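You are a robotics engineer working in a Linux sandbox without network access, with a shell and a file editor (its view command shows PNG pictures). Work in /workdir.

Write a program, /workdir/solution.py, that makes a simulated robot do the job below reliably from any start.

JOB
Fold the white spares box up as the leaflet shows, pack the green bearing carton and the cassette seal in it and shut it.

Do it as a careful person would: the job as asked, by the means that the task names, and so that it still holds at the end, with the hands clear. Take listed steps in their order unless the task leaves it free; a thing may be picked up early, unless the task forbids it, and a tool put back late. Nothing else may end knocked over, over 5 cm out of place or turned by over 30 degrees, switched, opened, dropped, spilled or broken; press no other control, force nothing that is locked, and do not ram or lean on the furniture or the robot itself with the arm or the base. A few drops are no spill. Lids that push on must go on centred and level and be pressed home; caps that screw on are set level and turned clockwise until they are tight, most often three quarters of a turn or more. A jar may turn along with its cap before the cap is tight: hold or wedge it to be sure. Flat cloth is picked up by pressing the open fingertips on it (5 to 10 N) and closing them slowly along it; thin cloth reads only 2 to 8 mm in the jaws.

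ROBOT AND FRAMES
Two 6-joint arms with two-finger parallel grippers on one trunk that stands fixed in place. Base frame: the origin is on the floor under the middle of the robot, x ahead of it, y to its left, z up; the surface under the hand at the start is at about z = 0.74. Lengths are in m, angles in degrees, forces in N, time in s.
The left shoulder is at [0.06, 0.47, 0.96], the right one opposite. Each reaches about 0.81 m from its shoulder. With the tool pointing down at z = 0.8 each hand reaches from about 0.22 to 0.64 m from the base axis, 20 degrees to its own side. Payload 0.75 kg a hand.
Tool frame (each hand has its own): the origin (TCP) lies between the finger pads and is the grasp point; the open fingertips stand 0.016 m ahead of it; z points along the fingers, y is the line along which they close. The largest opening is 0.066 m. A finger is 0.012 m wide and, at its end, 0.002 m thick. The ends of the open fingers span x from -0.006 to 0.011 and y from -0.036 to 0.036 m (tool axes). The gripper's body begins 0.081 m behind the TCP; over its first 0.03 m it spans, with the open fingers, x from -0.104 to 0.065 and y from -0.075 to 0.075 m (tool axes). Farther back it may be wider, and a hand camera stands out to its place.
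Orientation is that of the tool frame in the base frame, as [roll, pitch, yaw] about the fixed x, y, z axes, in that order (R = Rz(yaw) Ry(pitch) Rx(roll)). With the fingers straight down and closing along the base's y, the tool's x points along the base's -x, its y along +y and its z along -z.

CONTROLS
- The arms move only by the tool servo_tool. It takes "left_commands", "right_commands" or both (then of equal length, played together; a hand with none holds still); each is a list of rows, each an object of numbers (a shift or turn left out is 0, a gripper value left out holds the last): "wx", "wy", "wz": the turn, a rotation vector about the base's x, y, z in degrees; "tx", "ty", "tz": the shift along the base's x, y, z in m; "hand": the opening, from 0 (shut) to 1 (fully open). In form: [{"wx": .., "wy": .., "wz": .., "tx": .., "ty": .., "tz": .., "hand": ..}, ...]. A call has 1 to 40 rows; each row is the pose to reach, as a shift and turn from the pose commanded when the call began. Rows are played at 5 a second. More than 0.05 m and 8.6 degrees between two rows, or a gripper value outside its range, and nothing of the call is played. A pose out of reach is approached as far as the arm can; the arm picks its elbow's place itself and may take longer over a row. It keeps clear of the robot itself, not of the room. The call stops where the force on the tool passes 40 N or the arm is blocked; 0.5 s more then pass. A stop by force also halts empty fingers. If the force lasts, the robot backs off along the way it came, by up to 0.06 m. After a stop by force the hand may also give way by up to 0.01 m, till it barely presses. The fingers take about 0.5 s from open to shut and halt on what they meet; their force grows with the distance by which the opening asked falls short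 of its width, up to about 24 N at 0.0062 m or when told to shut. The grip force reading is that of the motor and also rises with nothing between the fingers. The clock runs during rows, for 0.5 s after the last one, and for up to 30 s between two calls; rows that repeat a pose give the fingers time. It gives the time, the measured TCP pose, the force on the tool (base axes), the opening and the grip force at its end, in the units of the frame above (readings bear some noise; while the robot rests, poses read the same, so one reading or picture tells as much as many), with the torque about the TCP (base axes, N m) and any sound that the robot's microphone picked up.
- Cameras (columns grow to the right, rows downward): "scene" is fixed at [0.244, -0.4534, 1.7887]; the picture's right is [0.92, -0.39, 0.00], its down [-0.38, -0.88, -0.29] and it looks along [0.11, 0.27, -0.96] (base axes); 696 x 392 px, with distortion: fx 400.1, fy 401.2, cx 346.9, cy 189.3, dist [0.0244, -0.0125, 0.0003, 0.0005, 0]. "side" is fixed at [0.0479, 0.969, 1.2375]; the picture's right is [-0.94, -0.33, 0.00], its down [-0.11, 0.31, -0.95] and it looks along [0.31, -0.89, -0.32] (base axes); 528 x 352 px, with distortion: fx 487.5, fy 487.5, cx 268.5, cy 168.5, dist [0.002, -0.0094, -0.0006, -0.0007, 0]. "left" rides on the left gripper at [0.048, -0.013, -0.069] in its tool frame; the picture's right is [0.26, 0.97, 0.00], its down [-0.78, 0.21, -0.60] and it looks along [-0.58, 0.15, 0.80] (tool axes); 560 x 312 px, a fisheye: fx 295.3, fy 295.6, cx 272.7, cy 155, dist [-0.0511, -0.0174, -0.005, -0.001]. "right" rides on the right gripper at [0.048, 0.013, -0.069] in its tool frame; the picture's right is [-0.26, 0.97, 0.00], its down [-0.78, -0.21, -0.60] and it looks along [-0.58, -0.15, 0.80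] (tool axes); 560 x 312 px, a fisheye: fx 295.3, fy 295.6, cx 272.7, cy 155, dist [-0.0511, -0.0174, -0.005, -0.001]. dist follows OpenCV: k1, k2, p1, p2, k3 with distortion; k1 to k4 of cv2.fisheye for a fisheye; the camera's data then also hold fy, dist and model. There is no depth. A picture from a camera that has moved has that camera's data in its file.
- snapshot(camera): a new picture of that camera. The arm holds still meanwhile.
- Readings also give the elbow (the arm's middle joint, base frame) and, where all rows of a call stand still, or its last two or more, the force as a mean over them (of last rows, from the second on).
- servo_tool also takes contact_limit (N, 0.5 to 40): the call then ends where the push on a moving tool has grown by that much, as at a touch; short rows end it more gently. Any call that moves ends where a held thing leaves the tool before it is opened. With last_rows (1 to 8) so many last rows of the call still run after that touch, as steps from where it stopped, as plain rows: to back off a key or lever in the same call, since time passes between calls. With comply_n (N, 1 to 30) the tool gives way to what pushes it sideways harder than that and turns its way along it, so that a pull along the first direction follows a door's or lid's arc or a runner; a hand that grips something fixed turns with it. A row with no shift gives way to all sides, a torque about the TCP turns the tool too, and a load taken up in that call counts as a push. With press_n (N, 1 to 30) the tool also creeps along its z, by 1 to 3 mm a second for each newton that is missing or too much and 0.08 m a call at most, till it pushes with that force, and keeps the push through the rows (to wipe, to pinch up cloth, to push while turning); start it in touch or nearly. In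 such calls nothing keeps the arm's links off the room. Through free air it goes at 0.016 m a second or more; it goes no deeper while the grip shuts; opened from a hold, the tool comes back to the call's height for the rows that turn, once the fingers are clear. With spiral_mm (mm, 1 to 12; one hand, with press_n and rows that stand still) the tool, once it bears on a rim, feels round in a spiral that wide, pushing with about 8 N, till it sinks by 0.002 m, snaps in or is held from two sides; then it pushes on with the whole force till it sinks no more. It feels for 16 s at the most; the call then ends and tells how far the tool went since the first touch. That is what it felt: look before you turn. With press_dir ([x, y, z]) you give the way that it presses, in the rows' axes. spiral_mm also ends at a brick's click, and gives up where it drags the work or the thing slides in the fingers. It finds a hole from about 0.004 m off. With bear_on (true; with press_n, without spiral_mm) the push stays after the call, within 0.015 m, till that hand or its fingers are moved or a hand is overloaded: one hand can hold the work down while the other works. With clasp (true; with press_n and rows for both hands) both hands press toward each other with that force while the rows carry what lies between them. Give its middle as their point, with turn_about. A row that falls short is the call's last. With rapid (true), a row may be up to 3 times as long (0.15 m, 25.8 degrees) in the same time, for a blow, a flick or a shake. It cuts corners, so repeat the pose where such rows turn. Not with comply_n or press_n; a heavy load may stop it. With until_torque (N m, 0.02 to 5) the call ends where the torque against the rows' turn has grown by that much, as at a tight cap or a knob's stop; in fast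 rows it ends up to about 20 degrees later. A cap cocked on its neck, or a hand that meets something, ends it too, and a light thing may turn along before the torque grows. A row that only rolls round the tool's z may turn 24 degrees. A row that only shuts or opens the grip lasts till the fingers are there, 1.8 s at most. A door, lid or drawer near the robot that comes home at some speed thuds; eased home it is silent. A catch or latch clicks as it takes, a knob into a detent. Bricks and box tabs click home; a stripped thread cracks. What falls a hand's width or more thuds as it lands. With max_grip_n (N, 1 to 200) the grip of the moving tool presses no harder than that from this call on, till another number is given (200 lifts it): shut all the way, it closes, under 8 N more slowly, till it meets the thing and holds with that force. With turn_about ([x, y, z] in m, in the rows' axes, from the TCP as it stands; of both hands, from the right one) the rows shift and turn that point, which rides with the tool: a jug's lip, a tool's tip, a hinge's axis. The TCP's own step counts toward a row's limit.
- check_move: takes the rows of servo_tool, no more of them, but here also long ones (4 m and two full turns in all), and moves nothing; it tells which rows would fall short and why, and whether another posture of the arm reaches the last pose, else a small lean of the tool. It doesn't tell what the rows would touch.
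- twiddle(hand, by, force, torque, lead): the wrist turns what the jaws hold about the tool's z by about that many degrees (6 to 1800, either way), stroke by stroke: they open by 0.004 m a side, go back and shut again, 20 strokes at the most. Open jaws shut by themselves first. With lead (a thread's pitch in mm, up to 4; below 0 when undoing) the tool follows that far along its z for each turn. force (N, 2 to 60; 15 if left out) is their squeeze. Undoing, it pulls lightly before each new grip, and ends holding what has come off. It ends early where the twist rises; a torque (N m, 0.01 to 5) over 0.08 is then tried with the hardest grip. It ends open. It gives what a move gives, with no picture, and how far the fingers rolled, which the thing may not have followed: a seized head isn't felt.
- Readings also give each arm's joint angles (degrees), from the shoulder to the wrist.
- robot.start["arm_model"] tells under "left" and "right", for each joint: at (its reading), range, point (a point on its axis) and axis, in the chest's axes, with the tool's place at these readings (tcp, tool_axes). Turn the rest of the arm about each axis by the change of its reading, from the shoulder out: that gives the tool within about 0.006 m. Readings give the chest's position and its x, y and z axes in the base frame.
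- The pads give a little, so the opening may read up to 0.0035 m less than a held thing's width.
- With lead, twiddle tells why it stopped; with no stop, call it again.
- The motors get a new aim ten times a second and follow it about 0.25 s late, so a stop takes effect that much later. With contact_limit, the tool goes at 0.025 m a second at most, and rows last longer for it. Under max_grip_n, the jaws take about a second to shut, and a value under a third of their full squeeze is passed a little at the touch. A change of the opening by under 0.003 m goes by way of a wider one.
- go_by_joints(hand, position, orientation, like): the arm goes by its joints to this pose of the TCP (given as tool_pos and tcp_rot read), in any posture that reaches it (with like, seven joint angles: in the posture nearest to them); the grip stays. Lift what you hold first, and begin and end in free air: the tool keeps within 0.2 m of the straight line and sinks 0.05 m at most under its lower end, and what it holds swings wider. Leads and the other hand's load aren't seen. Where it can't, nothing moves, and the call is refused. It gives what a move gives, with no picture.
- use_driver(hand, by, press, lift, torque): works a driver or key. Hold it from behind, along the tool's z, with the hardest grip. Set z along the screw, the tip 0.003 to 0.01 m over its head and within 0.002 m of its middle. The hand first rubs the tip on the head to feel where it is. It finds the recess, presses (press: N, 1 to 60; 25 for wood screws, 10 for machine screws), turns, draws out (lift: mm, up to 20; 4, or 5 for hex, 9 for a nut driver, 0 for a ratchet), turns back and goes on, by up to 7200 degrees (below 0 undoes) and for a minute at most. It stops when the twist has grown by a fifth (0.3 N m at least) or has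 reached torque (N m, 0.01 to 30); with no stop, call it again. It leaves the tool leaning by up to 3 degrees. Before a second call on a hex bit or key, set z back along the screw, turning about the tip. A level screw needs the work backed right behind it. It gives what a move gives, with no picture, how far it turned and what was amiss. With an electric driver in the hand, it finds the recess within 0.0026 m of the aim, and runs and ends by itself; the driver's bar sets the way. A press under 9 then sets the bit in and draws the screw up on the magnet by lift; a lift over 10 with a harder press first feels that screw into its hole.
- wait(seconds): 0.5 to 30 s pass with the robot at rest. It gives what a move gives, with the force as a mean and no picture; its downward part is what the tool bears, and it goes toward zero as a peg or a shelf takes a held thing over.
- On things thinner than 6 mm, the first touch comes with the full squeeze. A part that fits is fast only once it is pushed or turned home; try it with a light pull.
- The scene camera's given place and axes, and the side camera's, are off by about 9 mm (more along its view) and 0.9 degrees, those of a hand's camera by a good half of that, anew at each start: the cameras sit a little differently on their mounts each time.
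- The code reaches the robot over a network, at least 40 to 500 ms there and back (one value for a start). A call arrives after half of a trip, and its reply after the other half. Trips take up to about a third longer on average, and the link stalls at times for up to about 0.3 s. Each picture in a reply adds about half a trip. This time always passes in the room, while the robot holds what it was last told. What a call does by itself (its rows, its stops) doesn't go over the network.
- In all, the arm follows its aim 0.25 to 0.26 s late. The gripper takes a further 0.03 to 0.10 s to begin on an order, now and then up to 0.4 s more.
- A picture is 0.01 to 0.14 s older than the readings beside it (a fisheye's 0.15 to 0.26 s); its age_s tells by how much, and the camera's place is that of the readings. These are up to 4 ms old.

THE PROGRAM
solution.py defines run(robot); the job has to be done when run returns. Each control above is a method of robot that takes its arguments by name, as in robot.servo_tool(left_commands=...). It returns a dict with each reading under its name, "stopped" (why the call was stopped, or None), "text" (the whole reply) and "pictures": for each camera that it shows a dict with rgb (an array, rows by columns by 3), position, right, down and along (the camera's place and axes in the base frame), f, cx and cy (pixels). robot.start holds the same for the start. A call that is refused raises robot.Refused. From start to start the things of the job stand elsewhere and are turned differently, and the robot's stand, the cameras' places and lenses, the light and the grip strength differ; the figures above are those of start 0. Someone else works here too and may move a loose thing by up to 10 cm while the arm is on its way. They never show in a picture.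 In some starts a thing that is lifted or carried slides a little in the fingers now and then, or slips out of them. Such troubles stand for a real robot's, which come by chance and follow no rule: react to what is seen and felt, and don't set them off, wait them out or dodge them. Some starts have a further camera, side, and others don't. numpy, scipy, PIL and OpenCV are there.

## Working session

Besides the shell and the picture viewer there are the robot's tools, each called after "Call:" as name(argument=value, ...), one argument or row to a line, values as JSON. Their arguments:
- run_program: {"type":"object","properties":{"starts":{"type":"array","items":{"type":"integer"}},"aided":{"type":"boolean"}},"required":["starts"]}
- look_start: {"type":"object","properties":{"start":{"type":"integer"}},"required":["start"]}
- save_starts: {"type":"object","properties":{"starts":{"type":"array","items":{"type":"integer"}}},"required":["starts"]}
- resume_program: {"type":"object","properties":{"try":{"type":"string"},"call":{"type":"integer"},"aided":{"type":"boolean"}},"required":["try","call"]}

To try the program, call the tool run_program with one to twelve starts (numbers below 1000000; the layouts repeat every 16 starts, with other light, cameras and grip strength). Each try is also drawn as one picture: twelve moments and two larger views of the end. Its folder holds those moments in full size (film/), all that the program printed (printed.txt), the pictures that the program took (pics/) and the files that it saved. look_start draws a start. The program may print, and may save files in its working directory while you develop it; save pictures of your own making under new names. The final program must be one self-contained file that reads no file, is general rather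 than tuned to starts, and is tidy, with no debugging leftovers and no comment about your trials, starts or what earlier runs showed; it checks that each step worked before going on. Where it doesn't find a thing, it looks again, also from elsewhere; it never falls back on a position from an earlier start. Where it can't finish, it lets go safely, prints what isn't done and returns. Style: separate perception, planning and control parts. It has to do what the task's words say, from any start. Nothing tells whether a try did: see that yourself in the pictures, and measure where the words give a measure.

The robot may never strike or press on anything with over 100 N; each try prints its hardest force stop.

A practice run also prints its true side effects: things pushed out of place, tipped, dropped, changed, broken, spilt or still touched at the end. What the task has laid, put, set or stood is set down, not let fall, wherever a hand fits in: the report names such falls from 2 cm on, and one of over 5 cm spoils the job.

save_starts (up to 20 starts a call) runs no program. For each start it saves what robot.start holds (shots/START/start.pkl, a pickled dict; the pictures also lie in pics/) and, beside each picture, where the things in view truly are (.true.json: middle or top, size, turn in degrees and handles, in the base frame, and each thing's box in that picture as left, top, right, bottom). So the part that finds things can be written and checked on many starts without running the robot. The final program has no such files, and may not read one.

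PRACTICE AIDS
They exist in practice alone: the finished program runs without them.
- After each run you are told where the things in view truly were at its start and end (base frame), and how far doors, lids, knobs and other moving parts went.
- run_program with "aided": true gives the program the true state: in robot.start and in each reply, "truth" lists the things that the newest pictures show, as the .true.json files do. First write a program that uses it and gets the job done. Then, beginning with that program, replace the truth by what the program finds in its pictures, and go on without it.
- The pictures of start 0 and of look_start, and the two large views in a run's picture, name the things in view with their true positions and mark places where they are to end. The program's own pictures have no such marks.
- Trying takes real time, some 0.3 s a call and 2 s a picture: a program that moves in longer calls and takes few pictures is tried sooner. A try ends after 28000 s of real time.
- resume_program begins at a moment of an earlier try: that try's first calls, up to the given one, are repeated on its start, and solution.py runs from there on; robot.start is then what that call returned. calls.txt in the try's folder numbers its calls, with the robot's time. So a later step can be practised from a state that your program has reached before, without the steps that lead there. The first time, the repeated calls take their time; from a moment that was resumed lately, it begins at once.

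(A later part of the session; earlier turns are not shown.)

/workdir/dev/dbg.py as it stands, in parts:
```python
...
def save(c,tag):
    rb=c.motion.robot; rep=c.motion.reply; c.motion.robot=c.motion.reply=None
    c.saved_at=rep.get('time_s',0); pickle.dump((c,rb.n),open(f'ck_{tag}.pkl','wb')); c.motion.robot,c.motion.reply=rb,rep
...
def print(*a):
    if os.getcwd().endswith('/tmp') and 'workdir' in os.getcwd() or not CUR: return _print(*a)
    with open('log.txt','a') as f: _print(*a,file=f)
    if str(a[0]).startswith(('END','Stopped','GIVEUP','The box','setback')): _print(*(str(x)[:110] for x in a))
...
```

```bash
cd /workdir; python -c "
from PIL import Image, ImageDraw
import glob
ims=[]
for n in range(100,112):
    f=sorted(glob.glob(f'runs/067_start{n}/film/*.png'))[-1]
    im=Image.open(f).convert('RGB'); print(f, im.size)
    w,h=im.size
    im=im.resize((480,int(480*h/w)))
    ImageDraw.Draw(im).text((5,5),str(n),fill=(255,0,0))
    ims.append(im)
w,h=ims[0].size
M=Image.new('RGB',(w*4,h*3))
for i,im in enumerate(ims): M.paste(im,((i%4)*w,(i//4)*h))
M.save('tmp/m.png')
"; cat dev/c_percept.py
```

```text
runs/067_start100/film/11_1490s.png (640, 400)
runs/067_start101/film/11_1697s.png (640, 400)
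runs/067_start102/film/11_1802s.png (640, 400)
runs/067_start103/film/11_1280s.png (640, 400)
runs/067_start104/film/11_2072s.png (640, 400)
runs/067_start105/film/11_1668s.png (640, 400)
runs/067_start106/film/11_1696s.png (640, 400)
runs/067_start107/film/11_1739s.png (640, 400)
runs/067_start108/film/11_2042s.png (640, 400)
runs/067_start109/film/11_1576s.png (640, 400)
runs/067_start110/film/11_1471s.png (640, 400)
runs/067_start111/film/11_1743s.png (640, 400)
# ======================================================================================
# Perception: one filter holds the box's place and folds, and the errors of arms and cameras
# ======================================================================================

import os; L1,L2,W1=eval(os.environ.get("LL","0.7,0.4,0.7"))  # DEV
FAST = 0.1
PLACE = [0, 1, 5]
# What an edge of the card looks like: a brown cut face, a scored line, or before the table a face that is brighter
# (level), warmer (steep) or either (sloping).
RIDGE, BRIGHT, WARM, GROOVE, EITHER = range(5)


def profiles(image, pixels, normal, offsets):
    spots = pixels[:, None] + normal[:, None] * offsets[None, :, None]
    return map_coordinates(image, [spots[..., 1], spots[..., 0]], order=1, mode="constant", cval=np.nan)


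def peaks(score, offsets):
    """Offset and height of the best inner peak in each row; height 0 where there is none."""
    with np.errstate(invalid="ignore"):
        inner = (score[:, 1:-1] >= score[:, :-2]) & (score[:, 1:-1] >= score[:, 2:])
    k = np.where(inner, score[:, 1:-1], 0).argmax(1)
    row = np.arange(len(score))
    a, b, c = (np.nan_to_num(score[row, k + i]) for i in range(3))
    fine = np.clip((a - c) / (2 * (a - 2 * b + c) - 1e-9), -0.5, 0.5)
    return offsets[k + 1] + fine * (offsets[1] - offsets[0]), np.where(inner[row, k], b, 0)


def strength(camera, pixels, normal, mark, reach):
    """Offsets across each edge, and how clearly its mark shows there (1: beyond doubt)."""
    far, near, contrast = (10, 4, 0.10) if camera.fisheye else (5, 3, 0.04)
    offsets = np.arange(-np.ceil(2 * reach) - 10, np.ceil(2 * reach) + 11) / 2
    score = np.full((len(mark), len(offsets) - 20), -np.inf)
    for kind in (RIDGE, BRIGHT, WARM, GROOVE):
        rows = (mark == kind) | (mark == EITHER) & (kind in (BRIGHT, WARM))
        line = profiles(camera.warm if kind in (RIDGE, WARM) else camera.light, pixels[rows], normal[rows], offsets)

        def at(step):
            return line[:, 10 + step:len(offsets) - 10 + step]

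        shown = ((at(0) - np.maximum(at(-far), at(far))) / contrast if kind == RIDGE else
                 (at(-2) - at(2)) / 0.17 if kind == BRIGHT else
                 (at(-near) - at(near)) / 0.035 if kind == WARM else
                 (np.minimum(at(-6), at(6)) - at(0)) / 0.045)
        score[rows] = np.maximum(score[rows], shown)
    return offsets[10:-10], score


def share(edges, crease=None):
    """Of the edge points that should show, all or those that turn with a crease, the share that do."""
    index, agree = edges
    agree = agree if crease is None else agree[F_MOVED_BY[crease][index]]
    return agree.sum() / (len(agree) + 2)


def top_view(camera, image, z, cell=0.004):
    """A picture redrawn on the level plane at height z, with the x and y of its rows and columns."""
    xs, ys = np.arange(0.1, 0.9, cell), np.arange(-0.85, 0.6, cell)
    pixels = camera.project(np.stack([*np.meshgrid(xs, ys, indexing="ij"), np.full((len(xs), len(ys)), z)], -1))
    return map_coordinates(image, [pixels[..., 1], pixels[..., 0]], order=1, cval=np.nan), xs, ys


def find_table_edge(camera):
    """The x of the table's near edge: where the dark gap before it ends."""
    top, xs, ys = top_view(camera, camera.light, TABLE_Z)
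    level = np.array([np.nanmedian(np.r_[row[(ys > -0.7) & (ys < 0.35)], 0]) for row in top])
    rise = np.minimum(level[4:], np.percentile(level[(xs > 0.4) & (xs < 0.65)], 20)) - level[:-4]
    return xs[2:-2][np.argmax(rise * (xs[2:-2] > 0.21) * (xs[2:-2] < 0.42))]


def find_tray(camera):
    """Middle, heading and half sizes of the blue tray, or None."""
    top, xs, ys = top_view(camera, camera.tints[..., 2] - camera.tints[..., 1], TABLE_Z + 0.008)
    blue = (np.nan_to_num(top) > 0.35) & (xs < 0.78)[:, None] & (ys > -0.4)
    count, labels, stats, _ = cv2.connectedComponentsWithStats(blue.astype(np.uint8))
    if count < 2 or stats[1:, 4].max() < 200:
        return None
    rows, columns = np.nonzero(labels == 1 + stats[1:, 4].argmax())
    middle, size, heading = cv2.minAreaRect(np.c_[xs[rows], ys[columns]].astype(np.float32))
    return np.array([*middle, TABLE_Z]), heading, np.array([size[0] / 2 + 0.003, size[1] / 2 + 0.003, 0.013])


class Item:
    """A thing to be packed: a square or a ring-shaped prism of one colour, lying flat."""

    FOOT = TABLE_Z + 0.0035

    def __init__(self, name, size, height, square):
        self.name, self.size, self.height, self.square = name, size, height, square
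        self.place, self.handled = None, False
        turns = np.arange(45, 360, 90) * RAD if square else np.arange(0, 360, 15) * RAD
        self.outline = np.c_[np.cos(turns), np.sin(turns), 0 * turns] * size / 2 * (2 ** 0.5 if square else 1)

    def block(self):
        half = np.array([self.size / 2, self.size / 2, self.height])
        return np.array([*self.place[:2], self.FOOT]), self.place[2], half

    def likeness(self, camera):
        """For each pixel: 1 where it has the item's colour, -1 where it cannot be the item, between where it may."""
        red, _, blue = np.moveaxis(camera.tints, 2, 0)
        bright = np.clip((camera.light - np.nanmedian(camera.light)) / 0.3, -1, 1)
        green, brown = np.minimum(-red - 0.08, -blue - 0.02) / 0.06, (red - 0.08 - 0.06 * np.maximum(bright, 0)) / 0.08
        own, other = np.clip([green, brown] if self.square else [brown, green], 0, 1)
        other = np.maximum(other, np.clip((blue - 0.3) / 0.2, 0, 1))
        grey = 0.3 * bright if self.square else -0.4 - 0.6 * bright
        return np.nan_to_num(own + (1 - own) * (grey * (1 - other) - other))

    def cover(self, camera, place, corner, shape, grow=1.0):
        """The item's silhouette in a window of the picture."""
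        def filled(scale, levels):
            points = np.vstack([scale * self.outline @ rot_z(place[2]).T + [*place[:2], self.FOOT + z] for z in levels])
            hull = cv2.convexHull((16 * (camera.project(points) - corner)).astype(np.int32))
            return cv2.fillConvexPoly(np.zeros(shape, np.uint8), hull, 255, cv2.LINE_AA, 4) / 255

        mask = filled(grow, (0, self.height))
        return mask if self.square or grow > 1 else mask * (1 - filled(0.66, [0]) * filled(0.66, [self.height]))

    def find(self, camera, limits, within=np.inf):
        """Look for the item in a picture, between the corners `limits` and no farther than `within` from its last
        place; say whether it shows."""
        like, best = self.likeness(camera), (0.35, None)
        blobs = cv2.morphologyEx((like > 0.5).astype(np.uint8), cv2.MORPH_OPEN,
                                 np.ones((4, 4) if camera.fisheye else (2, 2)))
        count, _, stats, middles = cv2.connectedComponentsWithStats(blobs)
        for k in 1 + np.argsort(-stats[1:, 4])[:40]:
            spot = camera.on_plane(middles[k:k + 1], self.FOOT + self.height)[0]
            span = self.size * camera.focal[0] / np.linalg.norm(spot - camera.place)
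            if not ((limits[0] < spot[:2]) & (spot[:2] < limits[1])).all() or not 0.03 < stats[k, 4] / span ** 2 < 1.6:
                continue
            if self.place is not None and np.linalg.norm(spot[:2] - self.place[:2]) > within:
                continue
            corner = np.maximum(middles[k] - 1.5 * span, 0).astype(int)
            window = like[corner[1]:corner[1] + int(3 * span), corner[0]:corner[0] + int(3 * span)]

            def match(place):
                return (self.cover(camera, place, corner, window.shape) * window).sum()

            moves = np.array([move for move in product((0, -1, 1), (0, -1, 1), (0, -1, 1) if self.square else (0,))])
            place = np.array([*spot[:2], 0.0])
            for step, twist in ((0.012, 30), (0.008, 20), (0.005, 10), (0.003, 6), (0.002, 4), (0.001, 2), (0.0006, 1)):
                place = max(place + moves * [step, step, twist], key=match)
            inside, around = (self.cover(camera, place, corner, window.shape, grow) for grow in (1.0, 1.5))
            stray = ((window > 0.5) * (around - inside)).sum()
            shown = (cv2.dilate(window, np.ones((3, 3))) * inside).sum()
            best = max(best, ((shown - stray) / inside.sum(), place), key=lambda entry: entry[0])
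        self.quality = best[0]  # DEV
        if best[1] is not None:
            self.place = best[1]
        return best[1] is not None


class Tracker:
    """An iterated Kalman filter on picture edges. Lengths in m, angles in degrees."""

    def __init__(self, arms):
        self.arms, self.casts = arms, {}
        blocks = [("box", [1, 1, 3e-4, 0.05, 0.05, 90]), ("scene", [0.008] * 2 + [0.012] + [0.7] * 3),
                  ("scene jitter", [3e-4] * 3 + [0.01] * 3)] + [(name, [0.3]) for name in CREASES]
        for hand in HANDS:
            blocks += [(hand + " joints", [0.8, 0.8, 0.8, 2.5, 2.5, 2.5]), (hand + " tool", [0.002] * 3),
                       (hand + " mount", [0.005] * 3 + [0.4] * 3), (hand + " local", [0.0012] * 3 + [0.2] * 3)]
        ends = np.cumsum([len(sigma) for _, sigma in blocks])
        self.at = {name: np.arange(end - len(sigma), end) for (name, sigma), end in zip(blocks, ends)}
        self.sigma = np.concatenate([sigma for _, sigma in blocks])
        self.reset()

    def reset(self):
        self.x, self.P = np.zeros(len(self.sigma)), np.diag(self.sigma ** 2)
        self.x[2] = TABLE_Z + CARD / 2
        self.seen_from = {hand: (np.zeros(3), np.eye(3)) for hand in HANDS}
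        self.table_edge = 0.0

    def __getitem__(self, name):
        return self.x[self.at[name]]

    def angle(self, crease):
        return float(self[crease][0])

    def spread(self, name):
        return np.sqrt(np.diag(self.P)[self.at[name]])

    def forget(self, index, value, sigma):
        self.x[index] = value
        self.P[index, :] = self.P[:, index] = 0
        self.P[index, index] = np.square(sigma)

    def expect(self, crease, angle, sigma):
        self.forget(self.at[crease], angle, sigma)

    def lively(self):
        """The creases that are folded and not held fast."""
        return [name for name in CREASES if abs(self.angle(name)) > 8 and self.spread(name)[0] > FAST]

    def loosen(self, shift, twist, bend=0.0):
        """The box may have slid, and its folded creases may have crept."""
        folded = [self.at[name][0] for name in self.lively()]
        self.P[PLACE, PLACE] += np.square([shift, shift, twist])
        self.P[folded, folded] += bend ** 2

    def box_frame(self):
        x = self["box"]
        return from_rotvec([x[3], x[4], 0]) @ rot_z(x[5]), x[:3]

    def frames(self, **changed):
        return panel_frames({**{name: self.angle(name) for name in CREASES}, **changed}, *self.box_frame())

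    # ---- arms and cameras

    def kinship(self, hand, tcp, R):
        """How much of the error found in the hand's last picture holds at this pose."""
        tcp0, R0 = self.seen_from[hand]
        return np.exp(-np.linalg.norm(tcp - tcp0) / 0.25 - np.linalg.norm(R - R0) / 2.5)

    def tool_pose(self, hand, q):
        tcp, R, _, _ = self.arms[hand].kin.forward(q + self[hand + " joints"])
        local = self[hand + " local"] * self.kinship(hand, *self.arms[hand].kin.forward(q)[:2])
        return tcp + R @ self[hand + " tool"] + local[:3], from_rotvec(local[3:]) @ R

    def tip_pose(self, hand, q):
        tcp, R = self.tool_pose(hand, q)
        return tcp + R[:, 2] * TIP_AHEAD, R

    def joints_for(self, hand, tip, R):
        kin, local = self.arms[hand].kin, np.zeros(6)
        for _ in range(2):
            plain = from_rotvec(-local[3:]) @ R
            tcp = tip - R[:, 2] * TIP_AHEAD - local[:3] - plain @ self[hand + " tool"]
            q = kin.inverse(tcp, plain) - self[hand + " joints"]
            local = self[hand + " local"] * self.kinship(hand, *kin.forward(q)[:2])
        return q

    def take_in(self, name, picture):
        """Make a camera of a new picture, and renew the part of its error that is not lasting."""
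        camera = Camera(picture)
        camera.name, camera.given = name, (camera.place, camera.axes)
        if name == "scene":
            index, keep = self.at["scene jitter"], 0.0
        else:
            place, axes = camera_mount(name)
            R = camera.axes @ axes.T
            tcp = camera.place - R @ place
            camera.q, camera.width = self.arms[name].kin.inverse(tcp, R), self.arms[name].width
            index, keep = self.at[name + " local"], 0.97 * self.kinship(name, tcp, R)
            self.seen_from[name] = (tcp, R)
        self.x[index] *= keep
        self.P[index, :] *= keep
        self.P[:, index] *= keep
        self.P[index, index] += (1 - keep ** 2) * self.sigma[index] ** 2
        self.place(camera)
        self.look_at(camera, self.hidden(camera))
        return camera

    def look_at(self, camera, hidden):
        """Work out a picture's brightness and tints, free of its camera's colour cast; NaN where it is hidden."""
        rgb = camera.rgb + 4.0
        tints = np.log(gaussian_filter(rgb, (1.2, 1.2, 0) if camera.fisheye else (0.8, 0.8, 0)))
        tints -= tints[..., 1:2]
        camera.tints = np.where(hidden[..., None], np.nan,
                                tints - self.casts.setdefault(camera.name, np.median(tints[~hidden], 0)))
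        camera.warm = camera.tints[..., 0] - camera.tints[..., 2]
        camera.plain = gaussian_filter(np.log(rgb.mean(2)), 0.7)
        camera.light = np.where(hidden, np.nan, camera.plain)

    def place(self, camera):
        """Put a camera where the filter has it; return how its shift and turn follow from the state."""
        A = np.zeros((6, len(self.x)))
        if camera.name == "scene":
            error = self["scene"] + self["scene jitter"]
            camera.place, camera.axes = camera.given[0] + error[:3], from_rotvec(error[3:]) @ camera.given[1]
            A[:, self.at["scene"]] = A[:, self.at["scene jitter"]] = np.diag([1, 1, 1, RAD, RAD, RAD])
            return A
        hand = camera.name
        (tcp, R), (place, axes), mount = self.tool_pose(hand, camera.q), camera_mount(hand), self[hand + " mount"]
        camera.place, camera.axes = tcp + R @ (place + mount[:3]), R @ from_rotvec(mount[3:]) @ axes
        _, _, points, directions = self.arms[hand].kin.forward(camera.q + self[hand + " joints"])
        A[:, self.at[hand + " joints"]] = RAD * np.c_[np.cross(directions, camera.place - points), directions].T
< truncated lines 289-306 >
...sk, cv2.convexHull(np.clip(pixels, -2e3, 2e3).astype(np.int32)), 1)
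                continue
            tcp, R = self.tool_pose(hand, arm.q)
            joints = arm.kin.forward(arm.q + self[hand + " joints"])[2]
            balls = hand_balls(hand, arm.width)
            balls = [(tcp + R @ b[:3], b[3] + 0.002) for b in balls] + [
                (a + (b - a) * u, 0.04 + 0.03 * near_elbow) for a, b in (joints[1:3], joints[[3, 2]])
                for u, near_elbow in zip(np.linspace(0, 1, 13), np.linspace(0, 1, 13) ** 2)]
            for centre, radius in balls:
                sight = centre - camera.place
                if unit(sight) @ camera.axes[:, 2] > 0.3 and np.linalg.norm(sight) > 1.2 * radius:
                    u = unit(np.cross(sight, camera.axes[:, 1]))
                    a = np.linspace(0, 2 * np.pi, 12)[:, None]
                    ring = centre + radius * (np.cos(a) * u + np.sin(a) * np.cross(unit(sight), u))
                    cv2.fillConvexPoly(mask, cv2.convexHull(camera.project(ring).astype(np.int32)), 1)
        if camera.fisheye:
            v, u = np.indices(mask.shape)
            mask[np.hypot(u - camera.centre[0], v - camera.centre[1]) > 0.9 * camera.focal[0]] = 1
        return cv2.dilate(mask, np.ones((5, 5) if camera.fisheye else (3, 3), np.uint8)) > 0

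    # ---- fitting

    def fit(self, measure, reaches):
        """Update the state by `measure(reach)`: errors and their slopes in units of their scatter, and weights."""
        x0, information = self.x.copy(), np.linalg.inv(self.P)
        for reach in reaches:
            error, H, weight = measure(reach)
            step = np.zeros(len(x0))
            for _ in range(4):
                w = weight / (1 + (error - H @ step) ** 2) ** 1.5 / 4
                total = information + H.T @ (H * w[:, None])
                step = np.linalg.solve(total, H.T @ (w * error) - information @ (self.x - x0))
            self.x = self.x + step
        self.P = np.linalg.inv(total)
        return (np.abs(error - H @ step) < 2) & (weight > 0)

    def fit_fingers(self, camera):
        """Find where the hand's camera sits by the outline of the open fingers; return the share that fits."""
        hand, rows = camera.name, []
        for s in (-1, 1):
            for a, b, n in (((4.8, -0.3, 16), (-4.8, -0.3, 16), 6), ((-4.8, -0.3, 16), (-15.6, 2.7, -14), 14),
                            ((4.8, 1.9, 16), (10.9, 14.9, -14), 14)):
                a, b, inside = (np.array([x, s * (500 * camera.width + y), z]) / 1000 for x, y, z in (a, b, (0, 5, 0)))
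                rows += [(a + (b - a) * u, unit(b - a), unit(a + (b - a) * u - inside))
                         for u in (np.arange(n) + 1.2) / (n + 1.4)]
        edge = [np.array(column) for column in zip(*rows)]

        def outline():
            self.place(camera)
            tcp, R = self.tool_pose(hand, camera.q)
            points = tcp + edge[0] @ R.T
            return (R, points, *camera.normals(points, edge[1] @ R.T, edge[2] @ R.T))

        def measure(reach):
            R, points, pixels, normal = outline()
            offsets = np.arange(-reach - 1.5, reach + 1.6, 0.5)
            light = np.exp(profiles(camera.plain, pixels, normal, offsets))
            error, height = peaks((light[:, 4:] - light[:, :-4]) / light[:, :-4] ** 0.5, offsets[2:-2])
            slope, H = -camera.gradient(points, normal), np.zeros((len(points), len(self.x)))
            H[:, self.at[hand + " mount"]] = np.c_[slope @ R, RAD * np.cross(points - camera.place, slope) @ R]
            return error / max(0.6, reach / 4), H / max(0.6, reach / 4), 1.0 * (height > 1.5)

        _, _, pixels, normal = outline()
        shifts = np.mgrid[-40:41:2, -40:41:2].reshape(2, -1).T
        dark = np.minimum(camera.plain, np.percentile(camera.plain, 8) + 0.9)
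        spots = [(pixels + k * normal + shifts[:, None]).round().astype(int) for k in (5, -5)]
        outer, inner = (dark[s[..., 1].clip(0, len(dark) - 1), s[..., 0]] for s in spots)
        shift = shifts[(outer - inner).sum(1).argmax()]
        x0, information = self.x.copy(), np.linalg.inv(self.P)
        index = self.at[hand + " mount"][:3]
        slide = -(camera.axes[:, :2] @ (shift / camera.focal) * 0.095) @ self.tool_pose(hand, camera.q)[1]
        self.x[index] += slide
        self.P[index, index] += 0.004 ** 2
        share = self.fit(measure, (12, 8, 5, 3, 2)).mean()
        if share < 0.6:
            self.x, self.P = x0, np.linalg.inv(information)
        return share

    def features(self, camera, frames):
        """The points on the card's edges that a picture should show, and the mark that each should make."""
        Rs, ts = (np.array([frame[i] for frame in frames.values()]) for i in (0, 1))
        points, tangents, outward = (np.einsum("nij,nj->ni", Rs[F_PANEL], a) for a in (F_POINT, F_TANGENT, F_NORMAL))
        points, face, parent = points + ts[F_PANEL], Rs[F_PANEL, :, 2], Rs[F_PARENT, :, 2]
        distance = np.linalg.norm(points - camera.place, axis=1)
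        sight, scale = (points - camera.place) / distance[:, None], camera.focal[0] / distance
        facing = -(face * sight).sum(1)
        ridge = F_CUT & (-(outward * sight).sum(1) * CARD * scale > (1.0 if camera.fisheye else 0.55))
        flat = ~F_CUT & ((face * parent).sum(1) > 0.985)
        bent = ~F_CUT & ~flat
        outward[bent] = unit(0.2 * outward[bent] - face[bent] - parent[bent])
        points += np.where(bent[:, None], outward, face * (np.sign(facing) * ~ridge)[:, None]) * CARD / 2
        pixels, normal = camera.normals(points, tangents, outward)
        seen = (pixels > 3).all(1) & (pixels < np.array(camera.light.shape[::-1]) - 4).all(1)
        seen &= sight @ camera.axes[:, 2] > 0.4
        seen &= (ridge | bent | (np.abs(facing) > 0.15)) & (np.abs((tangents * sight).sum(1)) < 0.85)
        k = np.nonzero(seen)[0]
        if not len(k):
            return k, points[k], pixels[k], normal[k], k
        reach, hit = first_hit(frames, camera.place, sight[k])
        beside = camera.rays(pixels[k] + np.clip(0.003 * scale[k], 2.5, 8)[:, None] * normal[k])
        before_table = np.isinf(first_hit(frames, camera.place, beside)[0])
        on_table = camera.place[0] + beside[:, 0] * (TABLE_Z - camera.place[2]) / beside[:, 2] > self.table_edge
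        level = np.where(bent, np.max([-n[:, 2] * ((n * sight).sum(1) > 0) for n in (face, parent)], 0),
                         face[:, 2] * np.sign(facing))[k]
        mark = np.select([ridge[k], flat[k], ~before_table, level > L1, level > L2, on_table],
                         [RIDGE, GROOVE, -1, BRIGHT, EITHER, WARM], -1)
        keep = (mark >= 0) & ((reach > distance[k] - 0.006) | (hit == F_PANEL[k]))
        k = k[keep]
        return k, points[k], pixels[k], normal[k], mark[keep]

    def in_pixels(self, camera, length):
        """About how many pixels a length on the box takes up."""
        distance = np.linalg.norm(self["box"][:3] - camera.place)
        return length * camera.focal[0] / (min(distance, 0.2) if camera.fisheye else distance)

    def measure_box(self, camera, reach, chosen):
        """Find each edge within `reach` of where it should be."""
        A, frames = self.place(camera), self.frames()
        index, points, pixels, normal, mark = self.features(camera, frames)
        span = max(self.in_pixels(camera, reach), 2.5)
        offsets, score = strength(camera, pixels, normal, mark, span + 0.5)
        error, height = peaks(score * np.exp(-0.5 * (offsets / span) ** 2), offsets)
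        slope = camera.gradient(points, normal)
        H = -np.c_[slope, np.cross(points - camera.place, slope)] @ A
        H[:, :6] += np.c_[slope, RAD * np.cross(points - self["box"][:3], slope)]
        for name in CREASES:
            R, t = frames[name]
            lever = np.cross(points - R @ PANELS[name].pivot - t, slope) @ (R @ PANELS[name].axis)
            H[:, self.at[name][0]] = RAD * lever * F_MOVED_BY[name][index]
        weight = np.clip(1.5 * height - 0.5, 0, 1) * np.array([1, 1, 0.5, 0.5 * (reach < 0.006), W1])[mark]
        clear, scatter = ~np.isnan(score[:, len(offsets) // 2]) & chosen[index], max(0.6, span / 4)
        camera.marks = index[clear], pixels[clear], mark[clear]
        return error[clear] / scatter, H[clear] / scatter, weight[clear]

    def fit_box(self, cameras, reach, without=()):
        """Fit the box to pictures; return the edge points that should show, and which of them do."""
        chosen = ~np.any([F_MOVED_BY[name] for name in without] + [F_PANEL < 0], 0)

        def measure(reach):
            return map(np.concatenate, zip(*[self.measure_box(camera, reach, chosen) for camera in cameras]))

        agree = self.fit(measure, [r for r in np.geomspace(0.04, 0.004, 9) if r <= reach] + [0.003, 0.003])
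        for camera in cameras:
            self.place(camera)
        index, mark = (np.concatenate([camera.marks[i] for camera in cameras]) for i in (0, 2))
        self.agree = agree  # DEV
        return index[mark != GROOVE], agree[mark != GROOVE]

    def score(self, cameras, slack, **angles):
        """The evidence for a shape of the box: edges that show count for it, edges that are missing against it."""
        frames, total = self.frames(**angles), 0.0
        for camera in cameras:
            _, _, pixels, normal, mark = self.features(camera, frames)
            span = self.in_pixels(camera, slack)
            offsets, score = strength(camera, *(a[mark != GROOVE] for a in (pixels, normal, mark)), span)
            shown = (np.clip(score, 0, 1) * (1 - 0.4 * (offsets / (span + 0.5)) ** 2)).max(1)
            total += np.nansum(shown - 0.45)
        return total

    def trial(self, cameras, reach, guess, without=()):
        """Fit from a guess {index in the state: value}; return score, state and edges, and change nothing."""
        kept = self.x.copy(), self.P.copy()
        self.x[list(guess)] = list(guess.values())
        edges = self.fit_box(cameras, reach, without)
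        result = (self.score(cameras, 0.002), self.x, self.P, edges)
        self.x, self.P = kept
        for camera in cameras:
            self.place(camera)
        return result

    def search_table(self, camera, turns):
        """The place on the table where the box's silhouette, turned by one of `turns`, fits the scene picture best."""
        (light, xs, ys), warm = top_view(camera, camera.light, TABLE_Z), top_view(camera, camera.warm, TABLE_Z)[0]
        table = (xs > self.table_edge)[:, None] & (xs < 0.7)[:, None] & (ys > -0.7) & (ys < 0.3)
        card = (np.clip((light - np.nanpercentile(light[table], 35)) / 0.4, 0, 1) +
                np.clip((warm - np.nanpercentile(warm[table], 35)) / 0.04, 0, 1) * (xs > self.table_edge)[:, None])
        card, best = np.nan_to_num(card - 0.9).astype(np.float32), (-np.inf,)
        middle, frames, cell = self["box"][:3], self.frames(), xs[1] - xs[0]
        for twist in turns:
            shape = np.zeros((241, 241), np.uint8)
            for name, (R, t) in frames.items():
                corners = (PANELS[name].outline @ R.T + t - middle) @ rot_z(twist).T + middle - camera.place
                shadow = camera.place + corners * ((TABLE_Z - camera.place[2]) / corners[:, 2:]) - middle
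                cv2.fillConvexPoly(shape, (shadow[:, 1::-1] / cell + 120).round().astype(np.int32), 1)
            inner, outer = (change(shape, np.ones((9, 9), np.uint8)) for change in (cv2.erode, cv2.dilate))
            pattern = 2.0 * shape - 0.8 * inner - outer
            score = cv2.filter2D(card, -1, pattern.astype(np.float32), borderType=cv2.BORDER_CONSTANT)[xs < 0.64]
            i, j = np.unravel_index(score.argmax(), score.shape)
            best = max(best, (score[i, j], xs[i], ys[j], wrap(self["box"][5] + twist)))
        return np.array(best[1:])

    def find_blank(self, camera):
        """Find the table's edge and the flat blank in the scene picture; return the share of its edges that show."""
        self.table_edge = find_table_edge(camera)
        self.x[PLACE] = 0.43, -0.15, 0
        self.forget(PLACE, self.search_table(camera, np.arange(-180, 180, 3)), [0.1, 0.1, 20])
        return share(self.fit_box([camera], 0.02))

    def search_folds(self, cameras, doubts):
        """The likeliest few sets of angles for the creases in `doubts`."""
        random, names = np.random.default_rng(0), list(doubts)
        low, intended, high = np.array(list(doubts.values()), float).T
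        kept = [[self.angle(name) for name in names], intended]
        for slack, count, part in ((0.009, 18, 0.0), (0.006, 10, 0.15), (0.004, 8, 0.06)):
            shape = (count * len(names), len(names))
            samples = np.array(kept)[random.integers(len(kept), size=shape[0])]
            fresh = samples + random.normal(0, part * (high - low), shape) if part else np.where(
                random.random(shape) < 0.3 * (len(names) > 1), samples, random.uniform(low, high, shape))
            samples = np.r_[kept, np.clip(fresh, low, high)]
            scores = [self.score(cameras, slack, **dict(zip(names, sample))) for sample in samples]
            kept = samples[np.argsort(scores)[::-1][:4]]
        return [{self.at[name][0]: angle for name, angle in zip(names, sample)} for sample in kept[:3]]

    def estimate(self, cameras, doubts):
        """Find the box, and the creases in `doubts` {crease: (least, intended, most)}, in pictures, the scene's
        first; return the edges as `fit_box` does."""
        def best_of(results):
            return max(results, key=lambda result: result[0])

        for name, (least, _, most) in doubts.items():
            self.expect(name, self.angle(name), (most - least) / 10)
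        placed = self.trial(cameras[:1], 0.017, {}, doubts)
        if share(placed[3]) < 0.65:
            guess = dict(zip(PLACE, self.search_table(cameras[0], np.arange(-48, 49, 3))))
            placed = best_of([placed, self.trial(cameras[:1], 0.013, guess, doubts)])
        self.x[PLACE] = placed[1][PLACE]
        best = self.trial(cameras, 0.013 if doubts else 0.008, {})
        if doubts and min(share(best[3], name) for name in doubts) < 0.75:
            best = best_of([best] + [self.trial(cameras, 0.008, guess) for guess in self.search_folds(cameras, doubts)])
        self.x, self.P = best[1:3]
        for camera in cameras:
            self.place(camera)
        return self.recheck(cameras, best[3])

    def recheck(self, cameras, edges):
        """Where a folded crease fits badly, see whether another angle fits much better."""
        for name in self.lively():
            if share(edges, name) < 0.55:
                angles = self.angle(name) + np.arange(-21, 22, 3)
                scores = [self.score(cameras, 0.003, **{name: angle}) for angle in angles]
                if max(scores) > scores[7] + 10:
                    self.expect(name, angles[np.argmax(scores)], 3)
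                    edges = self.fit_box(cameras, 0.006)
        return edges
```

View /workdir/tmp/m.png

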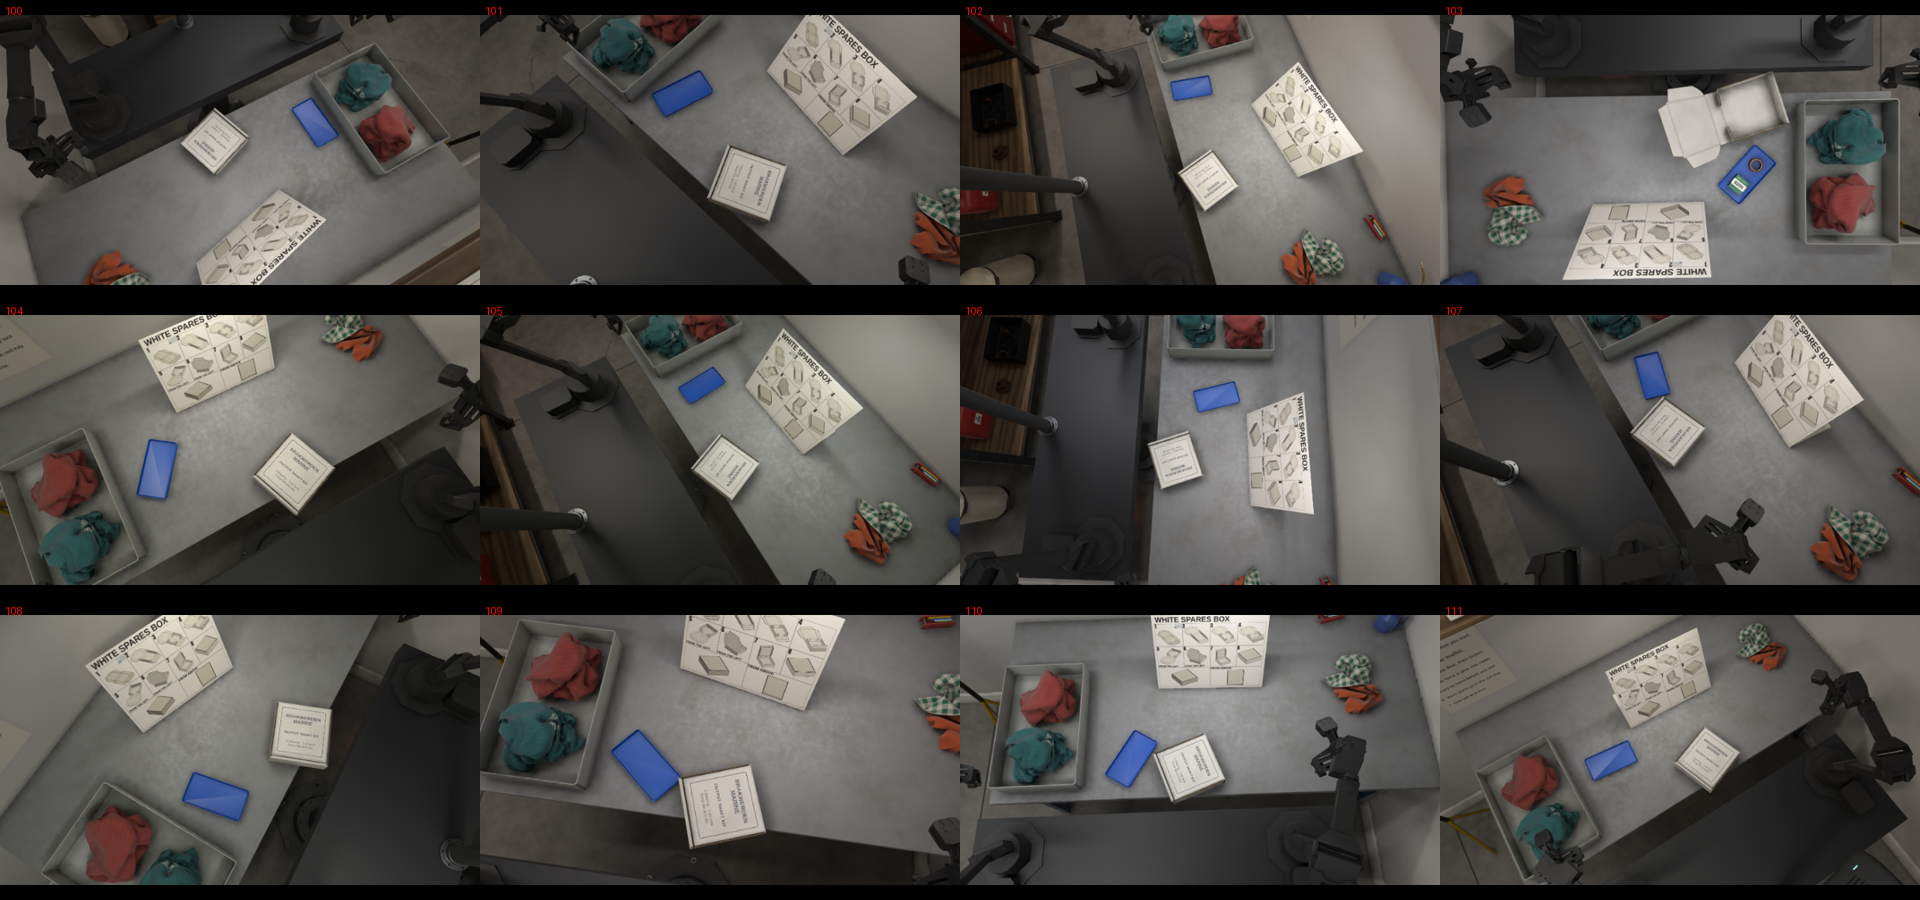

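```bash
cd /workdir; for n in 104 108 111; do echo == $n; cat runs/067_start$n/printed.txt | cut -c1-220; done; head -5 runs/067_start104/calls.txt | cut -c1-250; grep -n -i "left the\|force\b\|reach" runs/067_start104/calls.txt | head; cat dev/d_control.py
```

```text
== 104
setback: stopped in row 3 (left hand): the held thing left the tool; the commanded pose is now the measured one
setback: a pose is out of reach
The box is folded, packed and shut.
== 108
setback: stopped in row 3 (left hand): the held thing left the tool; the commanded pose is now the measured one
setback: stopped in row 2 (right hand): the force on the tool passed its limit at 40 N (the readings are from after the stop); the commanded pose is now the measured one
The box is folded, packed and shut.
== 111
setback: stopped in row 3 (left hand): the held thing left the tool; the commanded pose is now the measured one
setback: stopped in row 3 (left hand): the held thing left the tool; the commanded pose is now the measured one
The box is folded, packed and shut.
1 3.9 s servo_tool
2 4.1 s snapshot
3 10.6 s servo_tool
4 10.7 s snapshot
5 14.5 s servo_tool
# ======================================================================================
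# Control: fingertip paths, with the joints' sag and friction made up for
# ======================================================================================

ROW_TIME = 0.2
SAG = np.array([0, 2.2, 1.8, 6.0, 2.5, 0])
FRICTION = np.array([0.15, 0.0, 0.25, 0.1, 0.2, 0.15])
LOAD_FRICTION = np.array([0, 1.8, 1.1, 3.0, 2.0, 0])
STIFFNESS = np.array([43, 265, 227, 10, 37, 10])


class Way:
    """A waypoint: the point between the fingertips, the tool's axes, the opening and the force that
    the tips are to exert (None: as before), and the time to stay there."""

    def __init__(self, tip=None, R=None, width=None, push=None, pause=0.0):
        self.tip, self.R, self.width, self.push, self.pause = tip, R, width, push, pause

    def by(self, shift=0.0, **changed):
        return Way(**{**vars(self), "tip": self.tip + shift, **changed})


class Arm:
    """What one arm reads, what it is meant to do, and what it was told in order to do so."""

    def __init__(self, hand, start):
        self.hand = hand
        self.kin = Kinematics(start["arm_model"][hand], np.array(start["chest position"]))
        self.read(start)
        self.aim_width = self.width
        self.anchor()

    def read(self, reply):
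        R = Rotation.from_euler("xyz", reply[self.hand + "_tcp_rot"], degrees=True).as_matrix()
        self.q = self.kin.inverse(np.array(reply[self.hand + "_tool_pos"]), R)
        self.width = reply[self.hand + "_width"]
        self.force = np.array(reply[self.hand + "_force"])

    def anchor(self):
        """Take the measured posture as the aim."""
        self.aim, self.lag, self.push, self.adrift = self.q.copy(), np.zeros(6), np.zeros(3), True
        self.told = self.kin.forward(self.command_for(self.q, self.lag, self.push))[:2]

    def command_for(self, q, lag, push):
        levers = self.kin.levers(q)
        tcp, R, points, axes = self.kin.forward(q)
        bend = np.degrees(np.cross(axes, tcp + R[:, 2] * TIP_AHEAD - points) @ push / STIFFNESS)
        return q + bend - SAG * levers + lag * (FRICTION + LOAD_FRICTION * np.abs(levers))

    def learn(self, before):
        """After a move through free air, put what is left of the error down to the commanded pose."""
        error = self.q - self.aim
        if not self.adrift:
            stuck_short = (np.abs(self.q - before) < 0.1) & (error * self.lag > 0)
            error = np.where(stuck_short, 0, np.clip(0.8 * error, -0.6, 0.6))
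        self.told, self.adrift = self.kin.forward(self.kin.inverse(*self.told) + error)[:2], False


class Motion:
    """Plays fingertip paths, given in the true frame that the tracker has worked out."""

    def __init__(self, robot, arms, tracker):
        self.robot, self.arms, self.tracker, self.clicks = robot, arms, tracker, 0
        self.reply = robot.start  # DEV

    def call(self, name, **arguments):
        reply = getattr(self.robot, name)(**arguments)
        self.reply = reply  # DEV
        self.clicks += reply["text"].count("click")
        if "left_tool_pos" in reply:
            for arm in self.arms.values():
                arm.read(reply)
        return reply

    def pose(self, hand):
        """Where the fingertips are."""
        return self.tracker.tip_pose(hand, self.arms[hand].q)

    def aim(self, hand):
        """Where the fingertips are meant to be."""
        return self.tracker.tip_pose(hand, self.arms[hand].aim)

    def rows_of(self, hand, ways, speed, spin, each=None):
        """Cut a path into steps of one row's time."""
        (tip, R), width, push, steps = self.aim(hand), self.arms[hand].aim_width, self.arms[hand].push, []
        for way in ways:
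            shift = np.zeros(3) if way.tip is None else np.asarray(way.tip) - tip
            swing = np.zeros(3) if way.R is None else to_rotvec(way.R @ R.T)
            grow = 0 if way.width is None else way.width - width
            load = np.zeros(3) if way.push is None else np.asarray(way.push) - push
            seconds = each or max(np.linalg.norm(shift) / speed, np.linalg.norm(swing) / spin,
                                  np.linalg.norm(load) / 15, 0.01)
            count = int(np.ceil(seconds / ROW_TIME))
            steps += [(tip + shift * u, from_rotvec(swing * u) @ R, width + grow * u, push + load * u)
                      for u in np.arange(1, count + 1) / count]
            steps += steps[-1:] * round(way.pause / ROW_TIME)
            tip, R, width, push = steps[-1]
        return steps

    def move(self, speed=0.12, spin=28, free=(), **paths):
        """Play the hands' paths together. Hands named in `free` end in free air, so their error is learnt."""
        self.play({hand: self.rows_of(hand, ways, speed, spin) for hand, ways in paths.items()}, free)

    def together(self, seconds, **paths):
        """Play paths of equally many waypoints in step with each other."""
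        self.play({hand: self.rows_of(hand, ways, None, None, seconds / len(ways)) for hand, ways in paths.items()})

    def play(self, steps, free=()):
        count = max(map(len, steps.values()))
        plans, before = {}, {hand: self.arms[hand].q.copy() for hand in steps}
        for hand, rows in steps.items():
            arm, plans[hand] = self.arms[hand], []
            lag, last = arm.lag, arm.q if hand in free else arm.aim
            for tip, R, width, push in rows + rows[-1:] * (count - len(rows)):
                q = self.tracker.joints_for(hand, tip, R)
                if arm.kin.margin(q) < -4:
                    raise Setback(f"the {hand} hand cannot reach {np.round(tip, 3)}")
                lag, last = np.clip(lag + (q - last) / 0.12, -1, 1), q
                plans[hand].append((q, lag, width, push, arm.kin.forward(arm.command_for(q, lag, push))[:2]))
        self.send(plans)
        for hand in free:
            self.arms[hand].learn(before[hand])

    def send(self, plans):
        """Send the planned rows, 40 a call, halving any step that is too long for one row."""
        hands, rows = list(plans), []
        last = {hand: self.arms[hand].told for hand in hands}
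        for entries in zip(*plans.values()):
            entries = dict(zip(hands, entries))
            gaps = {h: (e[4][0] - last[h][0], to_rotvec(e[4][1] @ last[h][1].T)) for h, e in entries.items()}
            parts = int(max(max(np.linalg.norm(d) / 0.049, np.linalg.norm(w) / 8.4) for d, w in gaps.values())) + 1
            rows += [{h: (*entries[h][:4], (last[h][0] + d * u, from_rotvec(w * u) @ last[h][1]))
                      for h, (d, w) in gaps.items()} for u in np.arange(1, parts + 1) / parts]
            last = {hand: entries[hand][4] for hand in hands}
        for first in range(0, len(rows), 40):
            batch, commands = rows[first:first + 40], {}
            for hand in hands:
                p0, R0 = self.arms[hand].told
                commands[hand + "_commands"] = [
                    dict(zip(("tx", "ty", "tz", "wx", "wy", "wz", "hand"),
                             map(float, (*(p - p0), *to_rotvec(R @ R0.T), np.clip(width / FULL_OPEN, 0, 1)))))
                    for _, _, width, _, (p, R) in (row[hand] for row in batch)]
            reply = self.call("servo_tool", **commands)
            for hand in hands:
                arm = self.arms[hand]
                arm.aim, arm.lag, arm.aim_width, arm.push, arm.told = batch[-1][hand]
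            if reply["stopped"] or "out of reach" in reply["text"]:
                for arm in self.arms.values():
                    arm.anchor()
                raise Setback(reply["stopped"] or "a pose is out of reach")

    def ease(self, hand):
        """Let friction hold a pressing arm without the motors straining against it."""
        arm = self.arms[hand]
        self.send({hand: [(arm.aim, 0 * arm.lag, arm.aim_width, arm.push,
                           arm.kin.forward(arm.command_for(arm.aim, 0 * arm.lag, arm.push))[:2])]})

    def settle(self, tolerance=0.0012, tries=4, **targets):
        """Correct hands in free air until their fingertips are at the target points."""
        for _ in range(tries):
            off = [hand for hand, tip in targets.items() if np.linalg.norm(self.pose(hand)[0] - tip) > tolerance]
            if not off:
                return
            self.move(free=off, **{hand: [Way(targets[hand])] for hand in off})

    def go(self, speed=0.15, tolerance=None, **paths):
        """Move through free air, and settle at the end if a tolerance is given."""
        self.move(speed=speed, spin=35, free=list(paths), **paths)
        if tolerance:
            self.settle(tolerance, **{hand: self.aim(hand)[0] for hand in paths})
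```

```bash
cd /workdir; grep -c "held thing left" runs/06[0-7]*/printed.txt | grep -v ":0"; grep -h -B12 -A6 "held thing left" runs/066*/printed.txt | cut -c1-200 | head -90
```

```text
runs/060_start46/printed.txt:2
runs/062_start63/printed.txt:1
runs/066_start7008/printed.txt:1
runs/066_start77/printed.txt:1
runs/067_start104/printed.txt:1
runs/067_start108/printed.txt:1
runs/067_start111/printed.txt:2
setback: stopped in row 3 (left hand): the held thing left the tool; the commanded pose is now the measured on
The box is folded, packed and shut.
END call 642 t None {'front': 90, 'rim': 86, 'inner': 93, 'back': 87, 'lid': 94, 'flap': 85, 'far': 89, 'ffe': 90, 'fbe': 83, 'fw'
--
setback: stopped in row 7 (right hand): the held thing left the tool; the commanded pose is now the measured o
The box is folded, packed and shut.
END call 633 t 1848.8 {'front': 90, 'rim': 86, 'inner': 93, 'back': 87, 'lid': 91, 'flap': 66, 'far': 89, 'ffe': 90, 'fbe': 84, 'fw'
```

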